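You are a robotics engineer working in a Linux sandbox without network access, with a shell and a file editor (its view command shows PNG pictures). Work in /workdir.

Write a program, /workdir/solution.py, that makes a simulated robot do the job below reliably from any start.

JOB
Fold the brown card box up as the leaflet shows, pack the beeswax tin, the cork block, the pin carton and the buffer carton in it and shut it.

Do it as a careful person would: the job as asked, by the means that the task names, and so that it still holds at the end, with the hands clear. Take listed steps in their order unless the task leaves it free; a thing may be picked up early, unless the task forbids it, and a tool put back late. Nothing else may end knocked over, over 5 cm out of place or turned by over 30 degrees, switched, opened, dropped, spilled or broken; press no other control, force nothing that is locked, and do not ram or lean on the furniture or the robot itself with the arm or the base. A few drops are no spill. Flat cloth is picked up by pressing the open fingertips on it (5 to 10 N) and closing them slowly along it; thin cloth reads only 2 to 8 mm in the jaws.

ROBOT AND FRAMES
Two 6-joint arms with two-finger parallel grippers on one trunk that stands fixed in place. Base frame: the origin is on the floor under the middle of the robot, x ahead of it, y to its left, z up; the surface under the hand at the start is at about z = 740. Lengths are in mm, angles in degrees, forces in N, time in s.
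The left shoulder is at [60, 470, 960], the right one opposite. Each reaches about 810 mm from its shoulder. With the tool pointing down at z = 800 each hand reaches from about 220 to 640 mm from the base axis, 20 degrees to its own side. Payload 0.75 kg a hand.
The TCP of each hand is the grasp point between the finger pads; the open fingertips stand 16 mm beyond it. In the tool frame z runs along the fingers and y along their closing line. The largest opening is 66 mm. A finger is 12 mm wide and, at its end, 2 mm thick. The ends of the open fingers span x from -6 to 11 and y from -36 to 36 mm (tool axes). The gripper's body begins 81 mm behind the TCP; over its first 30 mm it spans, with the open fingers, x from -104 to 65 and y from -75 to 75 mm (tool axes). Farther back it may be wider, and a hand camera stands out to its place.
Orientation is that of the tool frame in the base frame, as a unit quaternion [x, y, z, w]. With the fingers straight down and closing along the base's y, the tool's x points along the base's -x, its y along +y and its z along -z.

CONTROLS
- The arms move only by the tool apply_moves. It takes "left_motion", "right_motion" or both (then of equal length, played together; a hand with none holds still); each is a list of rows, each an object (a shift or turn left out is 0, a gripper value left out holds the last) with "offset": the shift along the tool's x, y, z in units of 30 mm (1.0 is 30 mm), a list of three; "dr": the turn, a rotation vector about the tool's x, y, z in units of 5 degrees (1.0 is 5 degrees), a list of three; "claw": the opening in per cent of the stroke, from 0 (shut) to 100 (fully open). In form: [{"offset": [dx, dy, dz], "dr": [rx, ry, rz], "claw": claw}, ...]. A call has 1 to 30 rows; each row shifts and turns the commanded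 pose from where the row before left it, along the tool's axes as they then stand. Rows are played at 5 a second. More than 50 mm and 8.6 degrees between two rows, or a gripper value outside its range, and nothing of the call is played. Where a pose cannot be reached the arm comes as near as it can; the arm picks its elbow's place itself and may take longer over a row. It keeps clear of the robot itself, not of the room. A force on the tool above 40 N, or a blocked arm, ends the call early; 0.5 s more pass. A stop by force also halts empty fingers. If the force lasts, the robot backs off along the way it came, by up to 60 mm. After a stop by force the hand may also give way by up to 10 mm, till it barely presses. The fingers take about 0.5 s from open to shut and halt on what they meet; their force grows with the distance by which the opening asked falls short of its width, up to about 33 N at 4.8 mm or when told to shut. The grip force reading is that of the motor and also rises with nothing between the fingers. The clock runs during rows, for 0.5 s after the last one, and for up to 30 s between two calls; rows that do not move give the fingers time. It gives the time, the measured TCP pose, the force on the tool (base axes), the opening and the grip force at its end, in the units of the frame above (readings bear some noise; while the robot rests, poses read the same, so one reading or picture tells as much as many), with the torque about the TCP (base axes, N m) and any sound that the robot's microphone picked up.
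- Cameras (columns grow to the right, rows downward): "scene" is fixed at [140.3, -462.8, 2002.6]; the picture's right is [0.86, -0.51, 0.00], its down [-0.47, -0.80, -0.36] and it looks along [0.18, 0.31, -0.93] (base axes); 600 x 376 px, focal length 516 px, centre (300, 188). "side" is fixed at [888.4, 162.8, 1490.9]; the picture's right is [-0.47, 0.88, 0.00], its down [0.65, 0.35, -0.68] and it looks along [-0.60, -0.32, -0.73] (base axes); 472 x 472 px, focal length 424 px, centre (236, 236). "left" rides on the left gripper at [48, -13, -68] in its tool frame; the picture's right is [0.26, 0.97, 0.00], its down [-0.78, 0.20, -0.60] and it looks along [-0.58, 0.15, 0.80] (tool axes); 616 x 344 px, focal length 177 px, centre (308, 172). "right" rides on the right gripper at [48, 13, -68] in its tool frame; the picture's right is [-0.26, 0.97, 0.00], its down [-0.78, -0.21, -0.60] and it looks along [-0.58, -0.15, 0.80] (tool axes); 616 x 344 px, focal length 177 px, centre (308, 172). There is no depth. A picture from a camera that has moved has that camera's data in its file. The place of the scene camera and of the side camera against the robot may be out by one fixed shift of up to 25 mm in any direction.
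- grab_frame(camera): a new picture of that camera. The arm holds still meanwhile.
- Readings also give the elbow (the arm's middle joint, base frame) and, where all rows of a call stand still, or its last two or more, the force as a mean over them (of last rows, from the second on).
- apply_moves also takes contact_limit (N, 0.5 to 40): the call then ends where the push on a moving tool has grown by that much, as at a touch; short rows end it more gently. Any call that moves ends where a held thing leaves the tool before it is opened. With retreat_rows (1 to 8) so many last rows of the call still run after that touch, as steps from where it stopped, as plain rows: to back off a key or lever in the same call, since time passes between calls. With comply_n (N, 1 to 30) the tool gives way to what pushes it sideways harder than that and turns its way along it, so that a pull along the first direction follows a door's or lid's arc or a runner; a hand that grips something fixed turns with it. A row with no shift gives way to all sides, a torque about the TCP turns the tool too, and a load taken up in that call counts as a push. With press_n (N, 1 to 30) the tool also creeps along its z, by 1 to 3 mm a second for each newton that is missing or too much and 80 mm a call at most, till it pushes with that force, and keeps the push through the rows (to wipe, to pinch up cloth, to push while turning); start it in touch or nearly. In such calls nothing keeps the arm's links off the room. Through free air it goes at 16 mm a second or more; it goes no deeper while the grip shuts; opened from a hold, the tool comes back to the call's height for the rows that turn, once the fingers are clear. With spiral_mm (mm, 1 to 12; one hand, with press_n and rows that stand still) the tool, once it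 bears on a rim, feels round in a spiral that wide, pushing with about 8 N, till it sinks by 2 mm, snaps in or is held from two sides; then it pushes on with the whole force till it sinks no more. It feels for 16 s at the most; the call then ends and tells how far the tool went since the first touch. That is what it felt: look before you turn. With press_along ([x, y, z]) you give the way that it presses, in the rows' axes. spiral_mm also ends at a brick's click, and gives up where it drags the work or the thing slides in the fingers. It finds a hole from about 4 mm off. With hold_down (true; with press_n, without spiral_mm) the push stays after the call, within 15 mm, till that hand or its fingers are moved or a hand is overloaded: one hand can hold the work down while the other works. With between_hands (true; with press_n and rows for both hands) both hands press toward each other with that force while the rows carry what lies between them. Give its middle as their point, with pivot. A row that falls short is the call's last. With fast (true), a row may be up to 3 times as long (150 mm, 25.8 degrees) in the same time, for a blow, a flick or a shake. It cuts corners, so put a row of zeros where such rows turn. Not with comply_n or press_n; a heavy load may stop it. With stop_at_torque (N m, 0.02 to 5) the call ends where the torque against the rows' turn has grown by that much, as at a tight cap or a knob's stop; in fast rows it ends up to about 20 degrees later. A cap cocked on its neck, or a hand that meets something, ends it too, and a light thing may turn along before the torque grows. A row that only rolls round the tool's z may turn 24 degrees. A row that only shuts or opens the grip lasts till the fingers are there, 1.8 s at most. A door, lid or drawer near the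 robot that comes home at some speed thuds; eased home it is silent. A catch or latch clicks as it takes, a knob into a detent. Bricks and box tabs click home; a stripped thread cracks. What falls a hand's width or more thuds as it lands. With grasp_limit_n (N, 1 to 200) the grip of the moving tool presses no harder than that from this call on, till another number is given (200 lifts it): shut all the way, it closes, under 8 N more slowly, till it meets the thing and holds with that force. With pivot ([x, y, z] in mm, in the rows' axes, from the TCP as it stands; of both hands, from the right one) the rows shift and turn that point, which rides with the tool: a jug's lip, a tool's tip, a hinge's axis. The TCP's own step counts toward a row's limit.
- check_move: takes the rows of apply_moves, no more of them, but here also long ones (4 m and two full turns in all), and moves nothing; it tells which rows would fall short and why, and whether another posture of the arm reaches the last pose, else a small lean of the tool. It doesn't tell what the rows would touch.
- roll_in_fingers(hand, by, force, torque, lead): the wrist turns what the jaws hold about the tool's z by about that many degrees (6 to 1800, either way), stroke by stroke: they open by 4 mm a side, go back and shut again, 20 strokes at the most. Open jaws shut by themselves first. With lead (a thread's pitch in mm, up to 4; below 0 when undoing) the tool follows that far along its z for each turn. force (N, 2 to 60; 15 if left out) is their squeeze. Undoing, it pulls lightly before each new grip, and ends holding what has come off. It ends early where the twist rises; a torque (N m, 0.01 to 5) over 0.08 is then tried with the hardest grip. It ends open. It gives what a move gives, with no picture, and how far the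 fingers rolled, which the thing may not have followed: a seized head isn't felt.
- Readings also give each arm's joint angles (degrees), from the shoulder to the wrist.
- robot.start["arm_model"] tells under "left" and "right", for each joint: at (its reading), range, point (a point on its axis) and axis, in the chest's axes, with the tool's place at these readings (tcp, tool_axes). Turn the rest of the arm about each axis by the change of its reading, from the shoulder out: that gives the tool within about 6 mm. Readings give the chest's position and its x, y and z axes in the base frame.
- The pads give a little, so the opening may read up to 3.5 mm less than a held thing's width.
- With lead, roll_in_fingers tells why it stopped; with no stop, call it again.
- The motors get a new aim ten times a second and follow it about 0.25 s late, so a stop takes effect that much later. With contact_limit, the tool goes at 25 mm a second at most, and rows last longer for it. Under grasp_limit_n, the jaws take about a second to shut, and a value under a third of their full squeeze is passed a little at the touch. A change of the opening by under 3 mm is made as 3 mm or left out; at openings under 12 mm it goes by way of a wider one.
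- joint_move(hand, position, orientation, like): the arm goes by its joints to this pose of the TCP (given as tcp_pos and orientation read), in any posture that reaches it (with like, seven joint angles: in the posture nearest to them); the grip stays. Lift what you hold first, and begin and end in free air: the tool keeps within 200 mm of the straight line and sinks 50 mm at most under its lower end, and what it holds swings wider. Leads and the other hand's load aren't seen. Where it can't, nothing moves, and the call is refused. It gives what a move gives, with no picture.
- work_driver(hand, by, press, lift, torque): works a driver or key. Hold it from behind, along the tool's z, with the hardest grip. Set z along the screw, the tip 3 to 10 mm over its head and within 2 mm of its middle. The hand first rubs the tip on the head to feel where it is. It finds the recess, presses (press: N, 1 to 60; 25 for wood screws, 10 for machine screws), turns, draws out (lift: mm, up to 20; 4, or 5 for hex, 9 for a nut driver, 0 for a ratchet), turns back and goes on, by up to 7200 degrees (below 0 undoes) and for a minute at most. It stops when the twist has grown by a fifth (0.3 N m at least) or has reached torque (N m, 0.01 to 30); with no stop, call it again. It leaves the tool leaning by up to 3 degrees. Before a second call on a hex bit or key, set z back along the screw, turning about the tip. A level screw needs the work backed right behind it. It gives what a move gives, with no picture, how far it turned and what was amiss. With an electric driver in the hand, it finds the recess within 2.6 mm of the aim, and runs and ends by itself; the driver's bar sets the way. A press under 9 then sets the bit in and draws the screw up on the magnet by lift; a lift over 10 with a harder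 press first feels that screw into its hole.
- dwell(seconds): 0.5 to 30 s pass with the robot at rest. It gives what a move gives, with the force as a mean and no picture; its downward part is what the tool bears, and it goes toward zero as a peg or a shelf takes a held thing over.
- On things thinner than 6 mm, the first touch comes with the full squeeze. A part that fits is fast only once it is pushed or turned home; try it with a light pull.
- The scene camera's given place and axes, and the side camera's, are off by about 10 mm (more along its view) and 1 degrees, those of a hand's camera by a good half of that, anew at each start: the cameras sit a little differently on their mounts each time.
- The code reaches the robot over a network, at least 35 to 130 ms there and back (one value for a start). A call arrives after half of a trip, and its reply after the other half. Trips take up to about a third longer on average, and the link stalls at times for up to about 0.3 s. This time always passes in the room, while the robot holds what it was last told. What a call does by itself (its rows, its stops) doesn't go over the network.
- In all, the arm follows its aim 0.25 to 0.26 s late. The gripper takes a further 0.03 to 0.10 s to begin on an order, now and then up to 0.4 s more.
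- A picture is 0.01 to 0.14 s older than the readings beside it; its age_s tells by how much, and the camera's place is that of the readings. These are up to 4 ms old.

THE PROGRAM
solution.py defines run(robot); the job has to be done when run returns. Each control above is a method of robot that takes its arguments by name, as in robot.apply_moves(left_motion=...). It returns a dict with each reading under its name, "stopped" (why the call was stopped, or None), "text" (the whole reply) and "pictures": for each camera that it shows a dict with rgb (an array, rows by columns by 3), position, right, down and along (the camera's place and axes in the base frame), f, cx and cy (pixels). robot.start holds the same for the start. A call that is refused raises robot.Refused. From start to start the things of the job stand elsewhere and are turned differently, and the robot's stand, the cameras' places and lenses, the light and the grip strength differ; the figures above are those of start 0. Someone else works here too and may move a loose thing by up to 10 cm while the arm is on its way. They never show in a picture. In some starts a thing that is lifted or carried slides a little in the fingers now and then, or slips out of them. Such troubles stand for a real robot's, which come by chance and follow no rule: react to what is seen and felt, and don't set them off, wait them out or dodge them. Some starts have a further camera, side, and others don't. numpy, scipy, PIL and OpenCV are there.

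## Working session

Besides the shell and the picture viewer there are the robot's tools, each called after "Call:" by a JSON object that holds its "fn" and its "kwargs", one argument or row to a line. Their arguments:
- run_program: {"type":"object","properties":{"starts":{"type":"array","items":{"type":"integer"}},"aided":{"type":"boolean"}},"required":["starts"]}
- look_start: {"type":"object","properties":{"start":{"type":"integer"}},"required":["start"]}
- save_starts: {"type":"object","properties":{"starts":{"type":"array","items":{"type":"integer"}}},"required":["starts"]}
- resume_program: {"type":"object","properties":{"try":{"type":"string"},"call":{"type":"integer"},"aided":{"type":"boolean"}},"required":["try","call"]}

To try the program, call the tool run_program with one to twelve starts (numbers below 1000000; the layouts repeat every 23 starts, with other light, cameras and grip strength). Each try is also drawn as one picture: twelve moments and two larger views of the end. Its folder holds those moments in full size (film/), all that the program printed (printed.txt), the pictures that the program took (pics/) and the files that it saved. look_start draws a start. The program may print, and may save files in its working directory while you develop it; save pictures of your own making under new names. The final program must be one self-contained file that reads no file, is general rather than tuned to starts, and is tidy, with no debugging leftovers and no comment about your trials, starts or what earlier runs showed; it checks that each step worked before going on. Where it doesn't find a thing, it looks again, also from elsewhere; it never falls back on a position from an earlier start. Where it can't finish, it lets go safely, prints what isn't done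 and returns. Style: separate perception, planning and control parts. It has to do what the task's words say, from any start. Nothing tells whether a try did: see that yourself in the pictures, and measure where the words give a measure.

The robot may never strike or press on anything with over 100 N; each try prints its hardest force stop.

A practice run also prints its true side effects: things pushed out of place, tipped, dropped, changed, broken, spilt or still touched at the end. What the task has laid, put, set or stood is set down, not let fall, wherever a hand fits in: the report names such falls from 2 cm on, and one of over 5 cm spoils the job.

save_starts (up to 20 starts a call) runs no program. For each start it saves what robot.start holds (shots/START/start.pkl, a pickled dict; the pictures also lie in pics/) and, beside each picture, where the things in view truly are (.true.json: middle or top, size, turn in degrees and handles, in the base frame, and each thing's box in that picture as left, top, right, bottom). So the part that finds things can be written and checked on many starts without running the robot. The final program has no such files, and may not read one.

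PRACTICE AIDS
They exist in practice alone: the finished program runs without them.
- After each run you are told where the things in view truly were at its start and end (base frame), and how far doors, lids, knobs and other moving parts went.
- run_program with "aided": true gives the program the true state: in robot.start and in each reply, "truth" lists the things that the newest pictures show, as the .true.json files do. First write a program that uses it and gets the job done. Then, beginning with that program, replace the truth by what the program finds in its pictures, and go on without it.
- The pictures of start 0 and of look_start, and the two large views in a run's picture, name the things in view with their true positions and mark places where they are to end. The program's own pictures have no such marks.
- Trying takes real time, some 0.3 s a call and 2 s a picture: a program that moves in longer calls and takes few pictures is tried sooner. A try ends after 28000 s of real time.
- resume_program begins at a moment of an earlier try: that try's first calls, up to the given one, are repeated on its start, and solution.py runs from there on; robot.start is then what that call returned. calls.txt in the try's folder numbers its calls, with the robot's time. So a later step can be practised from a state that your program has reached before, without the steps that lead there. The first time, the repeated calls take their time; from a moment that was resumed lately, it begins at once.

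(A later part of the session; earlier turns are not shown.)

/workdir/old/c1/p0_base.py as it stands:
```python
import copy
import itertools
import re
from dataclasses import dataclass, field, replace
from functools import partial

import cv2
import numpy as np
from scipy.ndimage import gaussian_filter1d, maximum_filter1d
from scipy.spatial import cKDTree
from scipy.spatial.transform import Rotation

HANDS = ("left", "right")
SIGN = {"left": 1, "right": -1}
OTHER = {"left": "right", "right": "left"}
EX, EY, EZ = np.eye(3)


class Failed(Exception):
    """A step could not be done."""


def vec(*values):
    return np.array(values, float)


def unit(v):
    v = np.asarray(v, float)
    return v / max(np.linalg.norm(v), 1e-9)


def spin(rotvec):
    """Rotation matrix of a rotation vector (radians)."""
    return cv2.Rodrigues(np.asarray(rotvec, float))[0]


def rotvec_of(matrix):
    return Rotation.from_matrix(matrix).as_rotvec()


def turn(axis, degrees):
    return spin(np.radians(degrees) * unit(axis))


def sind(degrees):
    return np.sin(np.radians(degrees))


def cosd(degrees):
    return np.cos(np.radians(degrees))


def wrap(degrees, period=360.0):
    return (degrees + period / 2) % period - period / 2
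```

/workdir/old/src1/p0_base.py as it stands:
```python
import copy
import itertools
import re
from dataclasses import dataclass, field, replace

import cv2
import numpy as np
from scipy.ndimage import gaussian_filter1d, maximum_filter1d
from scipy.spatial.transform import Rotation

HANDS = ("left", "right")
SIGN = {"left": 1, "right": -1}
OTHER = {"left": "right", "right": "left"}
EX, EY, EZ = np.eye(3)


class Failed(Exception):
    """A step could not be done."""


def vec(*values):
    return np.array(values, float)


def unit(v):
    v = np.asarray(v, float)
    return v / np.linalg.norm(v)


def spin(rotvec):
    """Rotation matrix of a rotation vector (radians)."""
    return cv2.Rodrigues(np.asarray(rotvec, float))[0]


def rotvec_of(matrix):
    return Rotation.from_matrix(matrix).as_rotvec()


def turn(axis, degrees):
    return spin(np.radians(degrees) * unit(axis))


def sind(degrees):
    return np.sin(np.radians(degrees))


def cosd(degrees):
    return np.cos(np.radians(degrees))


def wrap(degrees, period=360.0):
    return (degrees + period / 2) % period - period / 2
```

```bash
cd /workdir && cat src/head.txt src/p0_base.py src/p1_model.py
```

```text
"""Fold the card box as its leaflet shows, pack the four goods in it and shut it.

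Model       the box as hinged panels, the goods and the arms' kinematics.
Perception  fits the edges of that model to the pictures; one belief holds the
            things' places, the creases' angles and the errors of arms and cameras.
Control     turns goals for the fingertips into rows for the soft arms.
Planning    the moves of each step, in the frame of the box.
The job     does the steps in order, and looks at what has come of each.
"""
import copy
import itertools
import re
from contextlib import suppress
from dataclasses import dataclass, field, replace
from functools import partial

import cv2
import numpy as np
from scipy.ndimage import gaussian_filter1d, maximum_filter1d
from scipy.spatial import cKDTree
from scipy.spatial.transform import Rotation

HANDS = ("left", "right")
SIGN = {"left": 1, "right": -1}
OTHER = {"left": "right", "right": "left"}
EX, EY, EZ = np.eye(3)


class Failed(Exception):
    """A step could not be done."""


def vec(*values):
    return np.array(values, float)


def unit(v):
    v = np.asarray(v, float)
    return v / max(np.linalg.norm(v), 1e-9)


def spin(rotvec):
    """Rotation matrix of a rotation vector (radians)."""
    return cv2.Rodrigues(np.asarray(rotvec, float))[0]


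def rotvec_of(matrix):
    return Rotation.from_matrix(matrix).as_rotvec()


def turn(axis, degrees):
    return spin(np.radians(degrees) * unit(axis))


def sind(degrees):
    return np.sin(np.radians(degrees))


def cosd(degrees):
    return np.cos(np.radians(degrees))


def wrap(degrees, period=360.0):
    return (degrees + period / 2) % period - period / 2
from p0_base import *

# ----------------------------------------------------------------------------
# The box. Its frame lies on the table under the middle of the base, with X
# toward the lid, Y to the left and Z up.
# ----------------------------------------------------------------------------

TABLE = 740.0
CARD = 3.0


@dataclass
class Panel:
    parent: str
    hinge: np.ndarray       # a point on its crease
    out: np.ndarray         # from the crease toward the free edge, when flat
    outline: np.ndarray

    def __post_init__(self):
        self.axis = np.cross(self.out, EZ)


def make_panels():
    panels = {}

    def add(name, parent, hinge, out, outline):
        panels[name] = Panel(parent, vec(*hinge, CARD / 2), out, np.array(outline, float))

    def strip(x0, y0, x1, y1):
        return [(x0, -y0), (x1, -y1), (x1, y1), (x0, y0)]

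    add("base", "", (0, 0), EX, strip(-61.5, 106.5, 61.5, 106.5))
    add("front wall", "base", (-61.5, 0), -EX, strip(-61.5, 106.5, -104.6, 106.5))
    add("wall top", "front wall", (-104.6, 0), -EX, strip(-104.6, 104, -111.1, 104))
    add("inner wall", "wall top", (-111.1, 0), -EX, strip(-111.1, 103.5, -150.5, 100))
    add("back wall", "base", (61.5, 0), EX, strip(61.5, 105.5, 104.7, 105.5))
    add("lid", "back wall", (104.7, 0), EX, strip(104.7, 102, 217.5, 102))
    add("flap", "lid", (217.5, 0), EX, strip(217.5, 96, 252.5, 85.5))
    for hand, s in SIGN.items():
        side, flip = hand + " side", vec(1, s)
        add(side, "base", (0, s * 106.5), s * EY, flip * [
            (-58.3, 106.5), (58.3, 106.5), (58.3, 149.7), (-58.3, 149.7)])
        add(hand + " front ear", side, (-58.3, s * 128), -EX, flip * [
            (-58.3, 109.5), (-58.3, 147.6), (-94, 147.6), (-112.5, 138), (-112.5, 109.5)])
        add(hand + " back ear", side, (58.3, s * 128), EX, flip * [
            (58.3, 110), (58.3, 147.6), (90, 147.6), (109, 137.5), (109, 110)])
        add(hand + " wing", "lid", (160, s * 102), s * EY, flip * [
            (110, 102), (119, 117.5), (150, 137), (198, 137), (211, 102)])
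    return panels


def make_lines():
    """Cut edges (panel, ends, outward normal) and creases (ends) of the flat blank."""
    creases = {}
    for name, panel in PANELS.items():
        ends = panel.outline[np.abs((panel.outline - panel.hinge[:2]) @ panel.out[:2]) < 0.1]
        if panel.parent:
            creases[name] = np.insert(ends, 2, CARD / 2, axis=1)
    cuts = []
    for name, panel in PANELS.items():
        joined = [creases[n] for n in creases if name in (n, PANELS[n].parent)]
        slots = [np.array([(x, s * y) for x, y in SLOT]) for s in (1, -1) if name == "base"]
        for outline in [panel.outline] + slots:
            for start, end in zip(outline, np.roll(outline, -1, 0)):
                outward = unit((end - start)[::-1] * [1, -1])
                outward *= np.sign(outward @ (start - outline.mean(0))) * (1 if outline is panel.outline else -1)
                if not any(np.abs((ends[:, :2] - start) @ outward).max() < 0.1 for ends in joined):
                    cuts.append((name, start, end, outward))
    return cuts, creases


PANELS = make_panels()
SLOT = [(-57.5, 40), (-52.5, 40), (-52.5, 76), (-57.5, 76)]
CUTS, CREASES = make_lines()
LATCHED = {"front wall": 89.5, "wall top": 83, "inner wall": 96, "left side": 89, "right side": 89,
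           "left front ear": 89.5, "right front ear": 89.5}      # once the inner wall's tabs are home


def beyond(name):
    """A panel and all that hang on it."""
    return [name] + [n for child, panel in PANELS.items() if panel.parent == name for n in beyond(child)]


def panel_frames(angles):
    """Turn and shift that carry each panel from the flat blank to its folded place."""
    frames = {"": (np.eye(3), np.zeros(3))}
    for name, panel in PANELS.items():
        rot, shift = frames[panel.parent]
        fold = turn(panel.axis, angles.get(name, 0.0))
        frames[name] = rot @ fold, shift + rot @ (panel.hinge - fold @ panel.hinge)
    return frames


@dataclass
class Box:
    """Where the box is and how far each crease is folded. The root panel lies on the table."""
    origin: np.ndarray
    heading: float
    angles: dict = field(default_factory=lambda: dict.fromkeys(CREASES, 0.0))
    root: str = "base"

    @property
    def rot(self):
        return turn(EZ, self.heading)

    def at(self, *point):
        return self.origin + self.rot @ np.ravel(point)

    def frames(self):
        frames = panel_frames(self.angles)
        rot = self.rot @ frames[self.root][0].T
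        shift = self.origin - rot @ frames[self.root][1]
        return {name: (rot @ frames[name][0], rot @ frames[name][1] + shift) for name in PANELS}


# ----------------------------------------------------------------------------
# The goods and the arms
# ----------------------------------------------------------------------------

BOARD = 9.0         # thickness of the boards that the goods lie on
ITEM_HEIGHT = 18.0
TIP = 16.0          # fingertips beyond the TCP
STROKE = 66.0       # largest opening
JOINTS = [0, 1, 3, 4, 5, 6]
BODY = np.array([(x, s * y, z) for x, y, z in ((37, 77, -87), (-37, 77, -87), (65, 25, -86), (-105, 22, -103))
                 for s in (1, -1)])                 # the gripper's low corners, from between the fingertips
STAND_EDGE = vec(180, 0, 850)                       # the top front edge of the robot's stand


def rectangle(length, width):
    return np.array([(-1, -1), (1, -1), (1, 1), (-1, 1)]) * vec(length, width) / 2


def circle(diameter):
    return np.array([(cosd(a), sind(a)) for a in range(0, 360, 20)]) * diameter / 2


@dataclass
class Item:
    hand: str
    colour: str
    width: float            # between the fingers
    outline: np.ndarray
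    label: np.ndarray = None

    @property
    def round(self):
        return len(self.outline) > 4

    def overturned(self):
        """The item as it looks from below: bare metal, or without its label."""
        return replace(self, colour="white", label=self.outline) if self.round else replace(self, label=None)


ITEMS = {"beeswax tin": Item("left", "yellow", 51, circle(51), circle(46)),
         "cork block": Item("left", "brown", 36, rectangle(56, 36)),
         "pin carton": Item("right", "blue", 36, rectangle(56, 36), rectangle(48.5, 23.5)),
         "buffer carton": Item("right", "green", 36, rectangle(56, 36), rectangle(48.5, 23.5))}


class Chain:
    """Kinematics of one arm, up to the middle between the fingertips."""

    def __init__(self, model, chest):
        self.rest = np.radians(np.array(model["at"])[JOINTS])
        self.limits = np.radians(np.array(model["range"])[JOINTS])
        self.points = np.array(model["point"])[JOINTS] + chest
        self.axes = np.array([unit(a) for a in np.array(model["axis"])[JOINTS]])
        self.tool = Rotation.from_matrix(np.array(model["tool_axes"]).T).as_matrix()
        self.tip = np.array(model["tcp"]) + chest + TIP * self.tool[:, 2]

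    def forward(self, q):
        """Tip, tool axes and Jacobian at the joint angles q."""
        rot, shift = np.eye(3), np.zeros(3)
        points, axes = np.zeros((6, 3)), np.zeros((6, 3))
        for i in range(6):
            points[i], axes[i] = rot @ self.points[i] + shift, rot @ self.axes[i]
            rot = rot @ spin(self.axes[i] * (q[i] - self.rest[i]))
            shift = points[i] - rot @ self.points[i]
        tip = rot @ self.tip + shift
        return tip, rot @ self.tool, np.vstack([np.cross(axes, tip - points).T, axes.T])

    def inverse(self, tip, rot, q):
        """Joint angles near q for a pose, and by how much they miss it."""
        weight = vec(1, 1, 1, 200, 200, 200)
        for _ in range(60):
            at, axes, jac = self.forward(q)
            miss = weight * np.r_[tip - at, rotvec_of(rot @ axes.T)]
            if np.linalg.norm(miss) < 0.02:
                break
            jac = jac * weight[:, None]
            step = np.linalg.solve(jac.T @ jac + 25 * np.eye(6), jac.T @ miss)
            q = np.clip(q + step / max(1, np.abs(step).max() / 0.3), *self.limits.T)
        return q, np.linalg.norm(miss)

    def posture(self, tip, rot):
        """Joint angles for a pose with the elbow up and the wrist unflipped, and by how much they miss it."""
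        q = self.rest * [1, 1, 1, 1, 1, 0]
        q[0] = self.bearing(tip)
        swing = self.forward(q)[1].T @ rot
        q[5] = np.arctan2(swing[1, 0] - swing[0, 1], swing[0, 0] + swing[1, 1]) * np.sign(self.axes[5] @ self.tool[:, 2])
        tries = (self.inverse(tip, rot, q + [0, 0, 0, 0, 0, turns]) for turns in (0, -np.sign(q[5]) * np.pi))
        first = next(tries)
        return first if first[1] < 1 else min(first, *tries, key=lambda found: found[1])

    def bearing(self, tip):
        """The angle of the first joint at which the arm points at a place."""
        now, wanted = (np.arctan2(*(point - self.points[0])[1::-1]) for point in (self.tip, tip))
        return self.rest[0] + (wanted - now) * np.sign(self.axes[0][2])
```

```bash
cd /workdir && cat src/p2_see.py
```

```text
from p1_model import *

# ----------------------------------------------------------------------------
# Perception: pictures
# ----------------------------------------------------------------------------

NEUTRAL = 0.25      # edge strength that speaks neither for nor against a fit
GOOD_FIT, GOOD_ITEM_FIT = 0.45, 0.48
PIECE = 14.0        # pixels of an edge that are judged together
STEP, BAND, FLUTES = range(3)   # how an edge shows: sharp, as a crease in flat card, or as a cut across the flutes


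def blur(image, sigma):
    return cv2.GaussianBlur(image, (0, 0), sigma)


def disc(radius):
    return cv2.getStructuringElement(cv2.MORPH_ELLIPSE, (2 * radius + 1, 2 * radius + 1))


def large_parts(mask, least):
    _, labels, stats, _ = cv2.connectedComponentsWithStats(mask.astype(np.uint8))
    return (stats[labels, cv2.CC_STAT_AREA] >= least) & (labels > 0)


class View:
    """A picture and the camera that took it."""

    def __init__(self, picture):
        self.rgb = np.asarray(picture["rgb"])
        self.position = np.array(picture["position"], float)
        axes = np.array([picture[key] for key in ("right", "down", "along")])
        self.axes = Rotation.from_matrix(axes.T).as_matrix()
        self.f = picture["f"]
        self.centre = vec(picture["cx"], picture["cy"]) - 0.5
        self.size = np.array(self.rgb.shape[1::-1])
        self.planes = colour_planes(self.rgb)

    def moved(self, shift, rot, pivot):
        """The same picture from a camera that is turned about a pivot and shifted."""
        view = copy.copy(self)
        view.position = pivot + shift + rot @ (self.position - pivot)
        view.axes = rot @ self.axes
        return view

    def local(self, points):
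        return (points - self.position) @ self.axes

    def pixels(self, local):
        return self.centre + self.f * local[..., :2] / np.maximum(local[..., 2:], 5)

    def project(self, points):
        return self.pixels(self.local(points))

    def from_above(self, centre, half, z, cell):
        """Points of a level rectangle, their colours, and where those show no robot."""
        xs, ys = (np.arange(c - h, c + h, cell) for c, h in zip(centre, half))
        points = np.stack(np.meshgrid(xs, ys, [z]), -1)[:, :, 0]
        pixels = self.project(points).astype(np.float32)
        colours = cv2.remap(self.rgb, pixels, None, cv2.INTER_LINEAR).astype(np.float32)
        return points, colours, cv2.remap(self.planes[..., 3], pixels, None, cv2.INTER_LINEAR) > 0.5


def robot_mask(rgb):
    """The black and grey parts of the robot."""
    smooth = blur(rgb.astype(np.float32), 1.0)
    value = smooth.max(2) / np.percentile(smooth[..., 0], 90)
    grey = smooth[..., 2] > 0.78 * smooth[..., 0]
    vivid = smooth.max(2) > 1.7 * smooth[..., 0] + 12
    dark = (((value < 0.24) | (grey & (value < 0.46))) & ~vivid).astype(np.uint8)
    core = cv2.morphologyEx(dark, cv2.MORPH_OPEN, disc(3))
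    robot = large_parts(core, 900).astype(np.uint8)
    for _ in range(4):
        robot = cv2.dilate(robot, disc(2)) & dark
    return cv2.dilate(robot, disc(2)) > 0


def colour_planes(rgb):
    """Lightness, a tint that is lower on card than on wood, warmth, and what is not robot."""
    red, green, blue = cv2.split(np.log(blur(rgb.astype(np.float32), 0.5) + 10))
    free = ~robot_mask(rgb)
    return np.dstack([(red + green + blue) / 3, red - 1.7 * green + 0.7 * blue, red - blue,
                      free.astype(np.float32)])


def finger_corner(rgb, near, toward):
    """The pixel of a dark fingertip that lies farthest in a direction."""
    u, v = np.round(near).astype(int) - 30
    patch = cv2.resize(rgb[v:v + 60, u:u + 60, 0], None, fx=4, fy=4, interpolation=cv2.INTER_CUBIC)
    dark = patch <= np.percentile(patch, [5, 70]).mean()
    _, labels, stats, _ = cv2.connectedComponentsWithStats(dark.astype(np.uint8))
    pixels = np.argwhere(labels == 1 + stats[1:, cv2.CC_STAT_AREA].argmax())[:, ::-1]
    return (pixels[(pixels @ toward).argmax()] + 0.5) / 4 - 0.5 + [u, v]


def colour_masks(colours):
    """Where a picture of the table shows each colour, after the wood's usual one."""
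    red, green, blue = cv2.split(np.log(blur(colours, 0.7) + 10))
    warmth, greenness = red - blue, green - red
    wooden = (warmth > 0.15) & (red > 4.4)
    wood = np.median(warmth[wooden]) if wooden.any() else 0.5
    masks = {"yellow": (green - 0.65 * red - 0.35 * blue > 0.1) & (warmth > 0.25) & (greenness < 0.15),
             "blue": (warmth < -0.35) & (blue - green > 0.1),
             "green": (greenness > 0.22) & (green - blue > 0.08)}
    masks["brown"] = (warmth > 0.55 * wood) & ~masks["yellow"]
    masks["white"] = (warmth < 0.5 * wood) & (green > np.percentile(green, 80) - 0.12)
    return masks


def obstacles(view):
    """Points on the rims of what stands on the table besides the card."""
    points, colours, free = view.from_above((470, -50), (270, 400), TABLE + BOARD / 2, 3.0)
    other = (~colour_masks(colours)["brown"] & free).astype(np.uint8)
    other = large_parts(cv2.morphologyEx(other, cv2.MORPH_OPEN, disc(2)), 250).astype(np.uint8)
    return points[other > cv2.erode(other, disc(1))]


def item_guesses(view, item, centre, half, top):
    """Likely places and headings of an item, by its colour and shape; the best first."""
    cell = 2.0
    points, colours, free = view.from_above(centre, half, top, cell)
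    masks = colour_masks(colours)
    coloured = (masks[item.colour] & free).astype(np.float32)
    around = np.where(free, coloured, 0.5 * (item.colour == "brown")).astype(np.float32)
    filling = (masks["white"] & free).astype(np.float32)
    grid = cell * np.stack(np.meshgrid(*2 * [np.arange(-25, 26)]), -1).reshape(-1, 2)
    headings, scores = np.arange(0, 10 if item.round else 180, 10), []

    def share(mask, region):
        return cv2.filter2D(mask, -1, (region / region.sum()).reshape(51, 51), borderType=cv2.BORDER_REPLICATE)

    for heading in headings:
        local = grid @ turn(EZ, heading)[:2, :2]
        top, near, far = (inside(item.outline + m * np.sign(item.outline) * (0.7 if item.round else 1), local)
                          for m in (0, 6, 13))
        if item.label is not None and not item.round:
            label = inside(item.label, local)
            score = 0.8 * share(coloured, top & ~label) + 0.2 * share(filling, label)
        else:
            score = share(coloured, top)
        scores.append(score - share(around, far & ~near))
    best, heading = np.max(scores, 0), headings[np.argmax(scores, 0)]
    peaks = np.argwhere((best == cv2.dilate(best, disc(10))) & (best > 0.25))
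    peaks = sorted(map(tuple, peaks), key=lambda p: -best[p])[:3]
    return [vec(*points[p][:2], heading[p]) for p in peaks]


# ----------------------------------------------------------------------------
# Perception: fitting the edges of a model to pictures
# ----------------------------------------------------------------------------

@dataclass
class Edges:
    """Pieces of the edges of a model, and how the unknowns move them."""
    points: np.ndarray
    along: np.ndarray
    kinds: np.ndarray
    weights: np.ndarray
    parts: np.ndarray
    motion: np.ndarray = None   # by piece, axis and unknown

    @classmethod
    def of_lines(cls, lines, view):
        """Cut lines (start, end, kind, weight, part) into pieces."""
        starts, ends, kinds, weights, parts = map(np.array, zip(*lines))
        distance = np.linalg.norm((starts + ends) / 2 - view.position, axis=1)
        length = np.minimum(PIECE * distance / view.f, 25)
        counts = (np.linalg.norm(ends - starts, axis=1) / length).astype(int) + 1
        line = np.repeat(np.arange(len(lines)), counts)
        along = ((ends - starts) / counts[:, None])[line]
        steps = np.concatenate([np.arange(count) + 0.5 for count in counts])
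        return cls(starts[line] + steps[:, None] * along, along, kinds[line], weights[line], parts[line])

    def take(self, chosen):
        return Edges(*(values[chosen] for values in vars(self).values()))


def swing(points, pivot, axis):
    """Motion of points for each degree of a turn."""
    return np.radians(np.cross(axis, points - pivot))


def slides(points, pivot):
    """Motion of points with a thing's x, y and heading."""
    return [np.tile(EX, (len(points), 1)), np.tile(EY, (len(points), 1)), swing(points, pivot, EZ)]


def inside(outline, points):
    """Which points lie in a convex outline."""
    sides = np.roll(outline, -1, 0) - outline
    offsets = points[:, None, :2] - outline
    turns = sides[:, 0] * offsets[..., 1] - sides[:, 1] * offsets[..., 0]
    return (turns > 0).all(1) | (turns < 0).all(1)


def unhidden(edges, frames, view):
    """Which pieces no panel of the box hides."""
    seen = np.ones(len(edges.points), bool)
    for name, (rot, shift) in frames.items():
        local, eye = (edges.points - shift) @ rot, (view.position - shift) @ rot
        height, eye_height = local[:, 2] - CARD / 2, eye[2] - CARD / 2
        behind = (height * np.sign(eye_height) < -1.2) & (edges.parts != name)
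        share = (height / (height - eye_height + 1e-9))[behind, None]
        seen[behind] &= ~inside(PANELS[name].outline, local[behind] + share * (eye - local[behind]))
    seen[0] |= not seen.any()
    return seen


def box_edges(box, view):
    """Visible edges of the box, moved by its x, y and heading and by each crease."""
    frames = box.frames()
    eyes = {name: (view.position - shift) @ rot for name, (rot, shift) in frames.items()}
    lines = []

    def add(name, start, end, kind=STEP, weight=1.0):
        rot, shift = frames[name]
        lines.append((rot @ start + shift, rot @ end + shift, kind, weight, name))

    for name, start, end, outward in CUTS:
        sight = eyes[name] - np.append((start + end) / 2, 0)
        face = CARD * view.f * (sight[:2] @ outward) / (sight @ sight)      # pixels that the cut is wide
        if face > 0.8 and abs(outward[1]) > 0.6:
            add(name, np.append(start, CARD / 2), np.append(end, CARD / 2), FLUTES, min(face, 2.5))
        for z, in_view in ((CARD, eyes[name][2] > CARD), (0, eyes[name][2] < 0)):
            if in_view or face > 0:
                add(name, np.append(start, z), np.append(end, z))
    for name, (start, end) in CREASES.items():
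        panel, angle = PANELS[name], box.angles[name]
        corner = CARD / 2 * (EZ + np.tan(np.radians(min(angle, 110) / 2)) * panel.out)
        side = 1 if min(eyes[name][2], eyes[panel.parent][2]) > CARD else -0.7
        add(name, start + side * corner, end + side * corner, BAND if angle < 15 else STEP)
    edges = Edges.of_lines(lines, view)
    motion = slides(edges.points, box.origin)
    for name in CREASES:
        (rot, shift), panel = frames[name], PANELS[name]
        carried = np.isin(edges.parts, beyond(name)) - float(box.root in beyond(name))
        motion.append(carried[:, None] * swing(edges.points, rot @ panel.hinge + shift, rot @ panel.axis))
    return replace(edges, motion=np.stack(motion, -1)).take(unhidden(edges, frames, view))


def item_edges(name, item, place, box, view):
    """Visible edges of an item, moved by its x, y, heading and the height of its top."""
    rot, top = turn(EZ, place[2]), place[[0, 1, 3]]
    lines = []
    for outline in (item.outline, item.label):
        corners = np.insert(outline, 2, 0, axis=1) @ rot.T + top if outline is not None else []
        for start, end in zip(corners, np.roll(corners, -1, 0)):
            if outline is item.label or not item.round:
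                lines.append((start, end, STEP, 1.0, name))
            if outline is item.outline and (view.position - start) @ np.cross(end - start, EZ) > 0:
                lines.append((start - ITEM_HEIGHT * EZ, end - ITEM_HEIGHT * EZ, STEP, 1.0, name))
    edges = Edges.of_lines(lines, view)
    motion = slides(edges.points, top) + [np.tile(EZ, (len(edges.points), 1))]
    return replace(edges, motion=np.stack(motion, -1)).take(unhidden(edges, box.frames(), view))


def smooth(profiles, sigma, order=0):
    return gaussian_filter1d(profiles, sigma, axis=1, order=order, mode="nearest")


def step_strength(light, tint, warmth):
    """How much of a sharp edge there is along each profile (0 to 1)."""
    trust = np.clip(np.exp(light) / 130, 0, 1)
    slope = np.sqrt(np.gradient(light, axis=1) ** 2 + (6 * trust * smooth(tint, 1.3, 1)) ** 2
                    + (0.7 * trust * smooth(warmth, 0.8, 1)) ** 2)
    around = smooth(slope, 4)
    peak = np.maximum(slope - 0.85 * around, 0)
    return peak / (peak + 0.008 + 0.35 * around)


def band_strength(light, tint, widths):
    """How much of a soft dark band of a given width there is along each profile."""
    depth = np.zeros_like(light)
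    sigmas = vec(1.2, 2.0, 3.2)
    nearest = np.abs(np.log(sigmas / widths[:, None])).argmin(1)
    for i, sigma in enumerate(sigmas):
        level = smooth((light - 1.5 * tint)[nearest == i], 0.6 * sigma)
        away = int(2.2 * sigma + 0.5)
        sides = np.roll(level, away, 1) - level, np.roll(level, -away, 1) - level
        depth[nearest == i] = np.maximum(np.minimum(*sides) + 0.3 * np.maximum(*sides), 0)
    return depth ** 2 / (depth ** 2 + 0.045 ** 2)


def flute_strength(strips):
    """How much of a narrow dashed line there is across each strip of lightness."""
    ripple = np.abs(np.diff(strips, axis=1)).mean(1)
    peak = np.maximum(ripple - smooth(ripple, 4), 0)
    return peak ** 2 / (peak ** 2 + 0.035 ** 2)


def crowding(pixels, normals, length, fluted):
    """How many pieces like it lie on each piece in the picture, itself included."""
    offsets = pixels[None] - pixels[:, None]
    across = np.einsum("nka,na->nk", offsets, normals)
    along = np.sqrt(np.maximum((offsets ** 2).sum(2) - across ** 2, 0))
    overlap = np.exp(-across ** 2 / 3) * np.clip(1 - 2 * along / (length + length.T), 0, 1)
    return (overlap * (np.abs(normals @ normals.T) > 0.95) * (fluted == fluted[:, None])).sum(1).clip(1)


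def profiles(view, edges, reach):
    """For each piece in view: part, weight, motion across itself, and what lies across it."""
    pixels = view.project(edges.points)
    chosen = ((pixels > -reach / 2) & (pixels < view.size + reach / 2)).all(1)
    chosen &= view.local(edges.points)[:, 2] > 25
    chosen[0] = True
    edges, pixels = edges.take(chosen), pixels[chosen]
    local = view.local(edges.points)
    piece = view.project(edges.points + edges.along / 2) - view.project(edges.points - edges.along / 2)
    length = np.linalg.norm(piece, axis=1, keepdims=True) + 1e-9
    normals = piece[:, ::-1] * [1, -1] / length
    moved = view.pixels(local + 0.01 * edges.motion.transpose(2, 0, 1) @ view.axes)
    flow = 100 * np.einsum("kna,na->nk", moved - pixels, normals)

    stretch = np.linspace(-0.44, 0.44, 9)[:, None] * (piece / length * np.clip(length, 7, 2 * PIECE))[:, None]
    across = np.arange(-reach - 8, reach + 9)[:, None] * normals[:, None]
    grid = (pixels[:, None, None] + stretch[:, :, None] + across[:, None]).astype(np.float32)
    strips = cv2.remap(view.planes, grid.reshape(-1, grid.shape[2], 2), None, cv2.INTER_LINEAR)
    strips = strips.reshape(*grid.shape[:3], 4)
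    light, tint, warmth, free = np.moveaxis(strips.mean(1), -1, 0)
    bands = band_strength(light, tint, 1.5 * view.f / np.maximum(local[:, 2], 25))
    strength = np.choose(edges.kinds[:, None], [step_strength(light, tint, warmth), bands, flute_strength(strips[..., 0])])
    seen = smooth(free, 1.0) > 0.99
    weights = edges.weights * np.minimum(length[:, 0] / PIECE, 1.3) / crowding(pixels, normals, length, edges.kinds == FLUTES)
    return edges.parts, weights, flow, (strength * seen)[:, 8:-8], seen[:, 8:-8]


class Match:
    """The edges of a model laid over pictures, with what these show across each piece."""

    def __init__(self, scenes, reach):
        self.scenes, self.reach = scenes, reach
        self.parts, self.weights, self.flow, self.strength, self.seen = map(
            np.concatenate, zip(*(profiles(view, edges, reach) for view, edges in scenes)))
        self.gain = (maximum_filter1d(self.strength, 2, axis=1) - NEUTRAL) * self.seen

    def read(self, table, offsets):
        columns = np.clip(offsets + self.reach + 0.5, 0, 2 * self.reach).astype(np.int32)
        return table.ravel()[columns + np.arange(len(table)) * table.shape[1]]

    def pull(self, sigma):
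        """For each place on a profile: where the edge near it lies, and how sure that is."""
        peaks = self.strength ** 3
        mass = smooth(peaks, sigma) + 1e-9
        places = smooth(peaks * np.arange(-self.reach, self.reach + 1), sigma) / mass
        return places, mass / (mass + 0.06 / sigma)

    def search(self, start, sigmas, tries, rng):
        """Values of the unknowns, in units of their doubt, that fit best; the best first."""
        _, spans, ways = np.linalg.svd(self.flow * np.sqrt(self.weights)[:, None], full_matrices=False)
        ways = ways[:max(3, np.count_nonzero(spans > 1))].T
        flow, prior = self.flow @ ways, start @ ways
        pairs = (flow[:, :, None] * flow[:, None]).reshape(len(flow), -1)
        steps = 1.2 * rng.standard_normal((tries, len(prior))) - prior
        steps[0] = 0
        for sigma in sigmas:
            places, certainty = self.pull(sigma)
            for _ in range(3):
                offsets = steps @ flow.T
                weights = self.read(certainty, offsets) * self.weights / (sigma ** 2 + 1)
                known = (weights @ pairs).reshape(-1, len(prior), len(prior)) + np.eye(len(prior))
                wanted = (weights * self.read(places, offsets)) @ flow - prior
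                steps = np.linalg.solve(known, wanted[..., None])[..., 0]
            worth = self.read(self.gain, steps @ flow.T) @ self.weights - 0.5 * ((steps + prior) ** 2).sum(1)
            steps = steps[np.argsort(-worth)[:max(len(steps) // 2, 1)]]
        best = steps[:1]
        for step in steps:
            if len(best) < 4 and np.abs((best - step) @ flow.T).max(1).min() > 5:
                best = np.vstack([best, step])
        return (best + prior) @ ways.T

    def worth(self):
        return self.gain[:, self.reach] @ self.weights

    def known(self):
        """Information that the pictures give about the unknowns."""
        weights = self.pull(1.0)[1][:, self.reach] * self.weights / 4
        return self.flow.T @ (self.flow * weights[:, None])

    def support(self, parts=None):
        """Mean edge strength on some parts, and the number of their pieces in view."""
        weights = self.weights * self.seen[:, self.reach]
        if parts is not None:
            weights = weights * np.isin(self.parts, parts)
        return weights @ self.gain[:, self.reach] / (weights.sum() + 1e-6) + NEUTRAL, weights.sum()


# ----------------------------------------------------------------------------
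# Perception: one estimate of the cameras, the arms' true angles and the things
# ----------------------------------------------------------------------------

JOINT_DOUBT = vec(1.0, 0.6, 0.6, 2.5, 1.8, 2.5)
HAND_MOUNT_DOUBT = vec(4, 4, 8, 0.5, 0.5, 0.5)
SCENE_MOUNT_DOUBT = vec(15, 15, 25, 1, 1, 1)
SLACK_DOUBT = vec(0.9, 0.9, 0.9, 0.3, 0.3, 0.3)     # of a hand's pose, anew in each picture
FINGER_CORNER = vec(7.6, 33.8, 0.3)                 # of an open finger, from between the tips


class Belief:
    """Named groups of unknowns: their expected values, and the covariance of all."""

    def __init__(self, sizes, root):
        ends = np.cumsum(list(sizes.values()))
        self.slots = {name: np.arange(end - size, end) for (name, size), end in zip(sizes.items(), ends)}
        self.mean, self.cov, self.root = np.zeros(ends[-1]), 1e-4 * np.eye(ends[-1]), root
        self.items = ITEMS      # as they look, the way up they lie

    def __getitem__(self, name):
        return self.mean[self.slots[name]]

    def shifted(self, step=0.0):
        other = copy.copy(self)
        other.mean, other.cov = self.mean + step, self.cov.copy()
        return other

    def set(self, name, mean, doubt):
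        slots = self.slots[name]
        self.cov[slots] = self.cov[:, slots] = 0
        self.mean[slots], self.cov[slots, slots] = mean, np.square(doubt)

    def having(self, name, mean, doubt):
        other = self.shifted()
        other.set(name, mean, doubt)
        return other

    def loosen(self, name, doubt):
        self.cov[self.slots[name], self.slots[name]] += np.square(doubt)

    def slopes(self, function):
        """Change of function(belief) with each unknown."""
        steps = 1e-3 * np.eye(len(self.mean))
        return 1e3 * (np.array([function(self.shifted(step)) for step in steps]) - function(self)).T

    def measure(self, function, seen, doubt):
        """Take in a measured value of function(belief), unless it is far from the expected one."""
        slopes, miss = self.slopes(function), seen - function(self)
        inverse = np.linalg.inv(slopes @ self.cov @ slopes.T + doubt ** 2 * np.eye(len(miss)))
        if miss @ inverse @ miss < 25:
            gain = self.cov @ slopes.T @ inverse
            self.mean, self.cov = self.mean + gain @ miss, self.cov - gain @ slopes @ self.cov

    @property
    def latched(self):
        return self["wall top"][0] + self["inner wall"][0] > 160

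    @property
    def box(self):
        x, y, heading = self["box"]
        return Box(vec(x, y, TABLE), heading, {name: self[name][0] for name in CREASES}, self.root)


def first_belief():
    cameras = {"scene mount": SCENE_MOUNT_DOUBT}
    for hand in HANDS:
        cameras.update({hand + " joints": JOINT_DOUBT, hand + " mount": HAND_MOUNT_DOUBT,
                        hand + " slack": SLACK_DOUBT})
    belief = Belief({**dict.fromkeys(cameras, 6), "box": 3, **dict.fromkeys(CREASES, 1),
                     **dict.fromkeys(ITEMS, 4)}, "base")
    for name, doubt in cameras.items():
        belief.set(name, 0, doubt)
    return belief


class Shot:
    """A picture, with the joint angles at which a hand's camera took it."""

    def __init__(self, camera, picture, chain=None, q=None):
        self.camera, self.given, self.chain, self.q = camera, View(picture), chain, q
        self.read = chain.forward(q) if chain else None
        self.slopes = None

    def mounted(self, belief):
        view, mount = self.given, belief[self.camera + " mount"]
        return view.moved(view.axes @ mount[:3], spin(view.axes @ np.radians(mount[3:])), view.position)

    def view(self, belief):
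        """The picture with the camera where it is believed to have been."""
        if not self.chain:
            return self.mounted(belief)
        tip, rot, _ = self.chain.forward(self.q + np.radians(belief[self.camera + " joints"]))
        slack = belief[self.camera + " slack"]
        return self.mounted(belief).moved(tip - self.read[0] + slack[:3],
                                          spin(np.radians(slack[3:])) @ rot @ self.read[1].T, self.read[0])

    def scene(self, belief, things):
        """The view, and the edges of the things with their motion against it for all unknowns."""
        view, box, found = self.view(belief), belief.box, []
        if self.slopes is None:
            self.slopes = belief.slopes(
                lambda b: (lambda v: np.r_[v.position, rotvec_of(v.axes @ view.axes.T)])(self.view(b)))
        for thing in things:
            edges = box_edges(box, view) if thing == "box" else item_edges(thing, belief.items[thing], belief[thing], box, view)
            names = ["box", *CREASES] if thing == "box" else [thing]
            motion = -self.slopes[:3] - np.cross(self.slopes[3:].T, (edges.points - view.position)[:, None]).swapaxes(1, 2)
            motion[..., np.concatenate([belief.slots[name] for name in names])] = edges.motion
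            found.append(vars(replace(edges, motion=motion)).values())
        return view, Edges(*map(np.concatenate, zip(*found)))

    def finger_corners(self, belief):
        tip, rot, _ = self.read
        corners = FINGER_CORNER * [(1, -SIGN[self.camera], 1), (1, SIGN[self.camera], 1)]
        return self.mounted(belief).project(tip + corners @ rot.T).ravel()

    def find_finger_corners(self, belief):
        ways = np.array([(1, -1), (-0.2, -1)]) * [SIGN[self.camera], 1]
        expected = self.finger_corners(belief).reshape(2, 2)
        return np.concatenate([finger_corner(self.given.rgb, near, way) for near, way in zip(expected, ways)])


@dataclass
class Fit:
    belief: Belief
    worth: float
    match: Match


def fit_edges(prior, shots, things, tries=400, reach=60):
    """The belief that is left when the edges of the things are fitted to the shots."""
    prior, rng = prior.shifted(), np.random.default_rng(0)
    for hand in HANDS:
        prior.set(hand + " slack", 0, SLACK_DOUBT)
    root = np.linalg.cholesky(prior.cov + 1e-6 * np.eye(len(prior.mean)))

    def match_at(units, reach):
        scenes = [shot.scene(prior.shifted(root @ units), things) for shot in shots]
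        return Match([(view, replace(edges, motion=edges.motion @ root)) for view, edges in scenes], reach)

    fits, none = [], np.zeros(len(root))
    for units in match_at(none, reach).search(none, (7, 4.5, 3, 2, 1.2), tries, rng):
        for near, sigmas in ((16, (3, 2, 1.2)), (8, (1.5, 1.0))):
            units = match_at(units, near).search(units, sigmas, 1, rng)[0]
        match = match_at(units, 4)
        fits.append(Fit(prior.shifted(root @ units), match.worth() - 0.5 * units @ units, match))
    best = max(fits, key=lambda fit: fit.worth)
    best.belief.cov = root @ np.linalg.solve(best.match.known() + np.eye(len(root)), root.T)
    return best


def best_fit(priors, shots, things, **options):
    return max((fit_edges(prior, shots, things, **options) for prior in priors), key=lambda fit: fit.worth)


def places_by_edges(belief, shots, thing, centre, half, steps):
    """Likely places and headings of a thing in some range, by its edges alone; the best first."""
    ranked, rng, slots = [], np.random.default_rng(0), belief.slots[thing][:3]
    for place in itertools.product(*(c + s * np.arange(-(h // s), h // s + 1) for c, h, s in zip(centre, half, steps))):
        guess = belief.shifted()
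        guess.mean[slots] = place
        root = np.eye(len(guess.mean))[:, slots] * steps / 2

        def match_at(units, reach):
            scenes = [shot.scene(guess.shifted(root @ units), [thing]) for shot in shots]
            return Match([(view, replace(edges, motion=edges.motion @ root)) for view, edges in scenes], reach)

        units = match_at(np.zeros(3), 30).search(np.zeros(3), (4, 2.5, 1.5), 60, rng)[0]
        ranked.append((match_at(units, 4).worth(), place + units * steps / 2))
    return [place for _, place in sorted(ranked, key=lambda entry: -entry[0])[:6]]


def find_box(belief, shots, centre, half):
    """Look for the box, folded as believed, anywhere in a range of x, y and heading."""
    places = places_by_edges(belief, shots, "box", centre, half, vec(50, 50, 12))
    return best_fit([belief.having("box", place, (6, 6, 2)) for place in places], shots, ["box"], tries=100)


def find_item(belief, shot, name, centre, half):
    """Look for an item in a range of x and y; in a small one also for a fallen item. Gives None if nothing is like it."""
    view, on_board, low_down = shot.view(belief), *(TABLE + ITEM_HEIGHT + vec(BOARD, CARD / 2))
    belief, item = belief.shifted(), ITEMS[name]

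    def fitted(places, doubt):
        doubts = doubt + 1, doubt + 1, 0.1 if item.round else 6, doubt
        fits = [fit_edges(belief.having(name, place, doubts), [shot], [name], tries=100, reach=24) for place in places]
        fits = [fit for fit in fits if fit.match.support()[0] > GOOD_ITEM_FIT and fit.match.support()[1] > 4]
        return max(fits, key=lambda fit: fit.worth, default=None)

    def by_colour(look):
        belief.items = belief.items | {name: look}
        return fitted([(*place, on_board - 2) for place in item_guesses(view, look, centre, half, on_board - 2)[:1]], 5)

    def by_edges():
        """Off its board a brown item is coloured like all round it."""
        lying = belief.having(name, (0, 0, 0, low_down), 1)
        places = places_by_edges(lying, [shot], name, (*centre, 0), (*half, 75), vec(24, 24, 25))
        return fitted([(*place, low_down) for place in places], 5)

    fit = by_colour(item)
    if not fit and max(half) < 100:
        fit = by_edges() if item.colour == "brown" else by_colour(item.overturned())
    if fit and fit.belief[name][3] < on_board + 3:
        *place, top = fit.belief[name]
        in_box = inside(PANELS["base"].outline, (vec(*place[:2], TABLE)[None] - belief.box.origin) @ belief.box.rot)[0]
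        fit = fitted([(*place, low_down if in_box or top < low_down + 1 else on_board)], 2) or fit
    return fit
```

```bash
cd /workdir && cat src/p3_control.py
```

```text
from p2_see import *

# ----------------------------------------------------------------------------
# Control
# ----------------------------------------------------------------------------

STIFFNESS = vec(66, 300, 250, 50, 50, 20)                   # N m / rad
FRICTION = np.radians([0.10, 0.10, 0.42, 0.15, 0.24, 0.17])  # lag of a moving joint
SAG = np.radians([0.0, 0.05, 0.45, 0.0, 0.0, 0.0])          # rest beyond the command
FRICTION_BY_REACH = np.radians([0, 1.55, 0, 0, 0, 0]) / 1000  # more of both for each mm
SAG_BY_REACH = np.radians([0, 2.1, 0, 0, 0, 0]) / 1000
WRIST = 216.0               # behind the fingertips
LONGEST_STRETCH = 590.0     # from the shoulder to the wrist


@dataclass
class Goal:
    """Where the middle between the fingertips is to be, and how it is to push."""
    tip: np.ndarray
    rot: np.ndarray
    gap: float = 0.0
    force: np.ndarray = field(default_factory=lambda: np.zeros(3))

    def moved(self, shift):
        return replace(self, tip=self.tip + shift)

    def pushing(self, force):
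        return replace(self, force=force * np.ones(3))

    def opened(self, gap):
        return replace(self, gap=gap)

    def toward(self, other, part):
        swing = rotvec_of(other.rot @ self.rot.T)
        return Goal(self.tip + part * (other.tip - self.tip), spin(part * swing) @ self.rot,
                    self.gap + part * (other.gap - self.gap),
                    self.force + part * (other.force - self.force))


class Arm:
    """One soft arm: turns goals into rows, allowing for sag, friction and give."""

    def __init__(self, hand, reading):
        self.hand = hand
        self.chain = Chain(reading["arm_model"][hand], np.array(reading["chest position"]))
        self.offsets = np.zeros(6)  # true joint angles less those read
        self.sag = SAG.copy()
        self.slip = np.zeros(6)     # the way each joint last moved, -1 to 1
        self.trail = []             # goals passed since the fingers took hold of something
        self.read(reading)
        self.restart()

    def read(self, reading):
        rot = Rotation.from_quat(reading[self.hand + "_orientation"]).as_matrix()
        tip = np.array(reading[self.hand + "_tcp_pos"]) + TIP * rot[:, 2]
        near = np.radians(np.array(reading[self.hand + "_joint angles"])[JOINTS])
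        self.q = self.chain.inverse(tip, rot, near)[0]
        self.tip, self.rot = self.pose(self.q)
        self.gap = reading[self.hand + "_grip_width"]
        self.push = -np.array(reading[self.hand + "_wrist_force"])

    def restart(self):
        """Take the pose as read for the command, as the robot does after a stop."""
        self.command = self.tcp_at(self.q - self.droop(self.q))
        self.adrift = True
        self.aim = self.q.copy()
        self.goal = Goal(self.tip, self.rot, self.gap if self.gap > 3.5 else 0.0)

    def calibrate(self, offsets):
        self.offsets = offsets
        self.tip, self.rot = self.pose(self.q)
        self.goal = Goal(*self.pose(self.aim), self.goal.gap, self.goal.force)

    def pose(self, q):
        return self.chain.forward(q + self.offsets)[:2]

    def tcp_at(self, q):
        tip, rot, _ = self.chain.forward(q)
        return tip - TIP * rot[:, 2], rot

    def joints_for(self, goal, near=None):
        solve = self.chain.posture if near is None else partial(self.chain.inverse, q=near + self.offsets)
        q, miss = solve(goal.tip, goal.rot)
        if miss > 3:
            raise Failed(f"the {self.hand} hand cannot reach {np.round(goal.tip)}")
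        return q - self.offsets

    def glide(self, *goals, straight=False):
        """Goals through the given ones, with even turns of the joints or with the tip going straight."""
        path, q, last = [], self.aim, self.goal
        for goal in goals:
            end = self.joints_for(goal)
            count = int(np.degrees(np.abs(end - q).max()) / 6) + 1
            for part in np.arange(1, count + 1) / count:
                (tip, rot), direct = self.pose(q + part * (end - q)), last.toward(goal, part)
                path.append(Goal(direct.tip if straight else tip, rot, direct.gap))
            q, last = end, goal
        return path

    def strain(self, goal):
        """How awkward a pose is: 0 if easy, and over 1 near the end of the arm's reach or of a joint."""
        q, miss = self.chain.posture(goal.tip, goal.rot)
        margin = np.degrees(np.minimum(q - self.chain.limits[:, 0], self.chain.limits[:, 1] - q).min())
        stretch = np.linalg.norm(goal.tip - WRIST * goal.rot[:, 2] - self.chain.points[1])
        return miss + max(20 - margin, 0) / 12 + max(stretch - LONGEST_STRETCH + 40, 0) / 40

    def wrist_bend(self, goal):
        """How far the wrist stays from straight, where it would have to spin, as the hand rises from a pose."""
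        roll, bend = self.chain.posture(goal.tip, goal.rot)[0][3:5]
        return np.degrees(np.hypot(max(bend * np.cos(roll), 0), bend * np.sin(roll)))

    def first_easy(self, goals):
        """The first of some goals that is within safe reach, or else the last."""
        return next((goal for goal in goals if self.strain(goal) < 2.4), goals[-1])

    def steps(self, goal, step, swing):
        angle = np.degrees(np.linalg.norm(rotvec_of(goal.rot @ self.goal.rot.T)))
        return int(np.ceil(max(np.linalg.norm(goal.tip - self.goal.tip) / step, angle / swing,
                               np.linalg.norm(goal.force - self.goal.force) / 6, 1e-3)))

    def command_for(self, goal):
        """Command that brings the arm on to a goal close to the last one."""
        q = self.joints_for(goal, self.aim)
        lever = self.chain.forward(q)[2][:3].T / 1000 / STIFFNESS[:, None]
        motion = q - self.aim + 0.3 * lever @ (goal.force - self.goal.force)
        self.slip = np.clip(self.slip + motion / np.radians(0.08), -1, 1)
        self.aim, self.goal = q, goal
        lag = (FRICTION + self.reach(q) * FRICTION_BY_REACH) * self.slip
        return self.tcp_at(q - self.droop(q) + lag + lever @ goal.force)

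    def reach(self, q):
        """Lever of the gripper's weight about the shoulder."""
        _, rot, jac = self.chain.forward(q)
        return abs(jac[2, 1] - np.cross(jac[3:, 1], 130 * rot[:, 2])[2])

    def droop(self, q):
        return self.sag + self.reach(q) * SAG_BY_REACH

    def way_to(self, command):
        """Shift and turn, in the units of a row, from the last command to this one."""
        position, rot = self.command
        return (rot.T @ (command[0] - position) / 30,
                np.degrees(rotvec_of(rot.T @ command[1])) / 5)

    def row(self, command, part, gap):
        """A row that goes the given part of the way to a command."""
        offset, swing = (np.round(part * v, 2) for v in self.way_to(command))
        position, rot = self.command
        self.command = position + rot @ offset * 30, rot @ spin(np.radians(swing * 5))
        return {"offset": offset.tolist(), "dr": swing.tolist(),
                "claw": float(np.clip(100 * gap / STROKE, 0, 100))}

    def learn_sag(self, again):
        """In free air, what is left of the miss is sag. A joint that has gone too far stays put, so it tells once."""
        miss = self.q - self.aim
        self.sag += 0.6 * miss * (miss * self.slip < 0 if again else 1)


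class Rig:
    """Both arms and the cameras. Paths are goals, or lists of them, by hand."""

    def __init__(self, robot):
        self.robot = robot
        self.reading = robot.start
        self.arms = {hand: Arm(hand, robot.start) for hand in HANDS}
        self.clicks = 0

    def __getitem__(self, hand):
        return self.arms[hand]

    def take(self, reading):
        self.reading = reading
        self.clicks += sum(line.count("click") for line in reading["text"].split("\n") if "heard" in line)
        for arm in self.arms.values():
            arm.read(reading)

    def shot(self, camera):
        picture = self.robot.grab_frame(camera=camera)["pictures"][camera]
        if camera in HANDS:
            return Shot(camera, picture, self[camera].chain, self[camera].q)
        return Shot(camera, picture)

    def wait(self, seconds):
        self.take(self.robot.dwell(seconds=seconds))

    def anchor(self, hand):
        """In free air, make the robot's command a known one again."""
        arm = self[hand]
        command = arm.tcp_at(arm.aim - arm.droop(arm.aim) + arm.sag - SAG)
        try:
            self.take(self.robot.joint_move(
                hand=hand, position=command[0].tolist(),
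                orientation=Rotation.from_matrix(command[1]).as_quat().tolist(),
                like=np.insert(np.degrees(arm.aim), 2, 0.0).tolist()))
        except self.robot.Refused:
            return
        arm.command, arm.sag, arm.adrift = command, SAG.copy(), False

    def move(self, paths, step=35.0, swing=6.5, rest=0, carrying=False, **options):
        """Play paths in rows of at most so many mm and degrees, and rest for some rows."""
        paths = {h: p if isinstance(p, list) else [p] for h, p in paths.items()}
        stages = [{hand: path[min(i, len(path) - 1)] for hand, path in paths.items()}
                  for i in range(max(map(len, paths.values())))]
        for _ in range(5):
            held = {hand: arm.goal for hand, arm in self.arms.items() if arm.goal.force.any()}
            left, why = self.play(stages, step, swing, rest, options)
            for hand in paths:
                if self[hand].trail:
                    self[hand].trail += [stage[hand] for stage in stages[:len(stages) - len(left)]]
            if not left:
                return
            if carrying or "left the tool" not in why:
                break
            stages = [{**held, **stage} for stage in left]
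        raise Failed(why)

    def play(self, stages, step, swing, rest, options):
        """Gives the stages that a stop has left unplayed, and its reason."""
        rows, stage_of_row = {hand: [] for hand in stages[0]}, []
        arms = {hand: copy.copy(self[hand]) for hand in rows}
        for i, ends in enumerate(stages + rest * stages[-1:]):
            starts = {hand: arms[hand].goal for hand in ends}
            count = max(arms[hand].steps(end, step, swing) for hand, end in ends.items())
            for k in range(1, count + 1):
                added = add_rows(rows, arms, {h: starts[h].toward(ends[h], k / count) for h in ends})
                stage_of_row += added * [min(i, len(stages) - 1)]
        for hand, arm in arms.items():
            vars(self[hand]).update(vars(arm))
        for i in range(0, len(stage_of_row), 30):
            self.take(self.robot.apply_moves(**{hand + "_motion": rows[hand][i:i + 30] for hand in rows}, **options))
            text = self.reading["text"]
            if self.reading["stopped"] or "out of reach" in text:
                for arm in self.arms.values():
                    arm.restart()
                row = re.search(r"row (\d+)", text)
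                return (stages[stage_of_row[i + (int(row[1]) - 1 if row else 0)]:],
                        self.reading["stopped"] or "a pose was out of reach")
        return [], None

    def place(self, paths, within=2.5, **options):
        """Move through free air and settle on the last goal."""
        self.move(paths, **options)
        for tries in range(3):
            for hand in paths:
                self[hand].learn_sag(again=tries > 0)
            paths = {h: self[h].goal for h in paths if np.linalg.norm(self[h].tip - self[h].goal.tip) > within}
            if tries == 2 or not paths:
                break
            self.move(paths, **options)

    def travel(self, goals, straight=False, **options):
        """Glide through free air; a hand's goal may be a list of goals to pass."""
        self.place({hand: self[hand].glide(*(goal if isinstance(goal, list) else [goal]), straight=straight)
                    for hand, goal in goals.items()}, **{"within": 8.0, **options})


def add_rows(rows, arms, goals):
    """Add as many rows as it takes to command the goals."""
    ends = {hand: arms[hand].command_for(goal) for hand, goal in goals.items()}
    longest = max(np.linalg.norm(v) for hand in goals for v in arms[hand].way_to(ends[hand]))
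    count = int(longest / 1.6) + 1
    for left in range(count, 0, -1):
        for hand, end in ends.items():
            rows[hand].append(arms[hand].row(end, 1 / left, goals[hand].gap))
    return count
```

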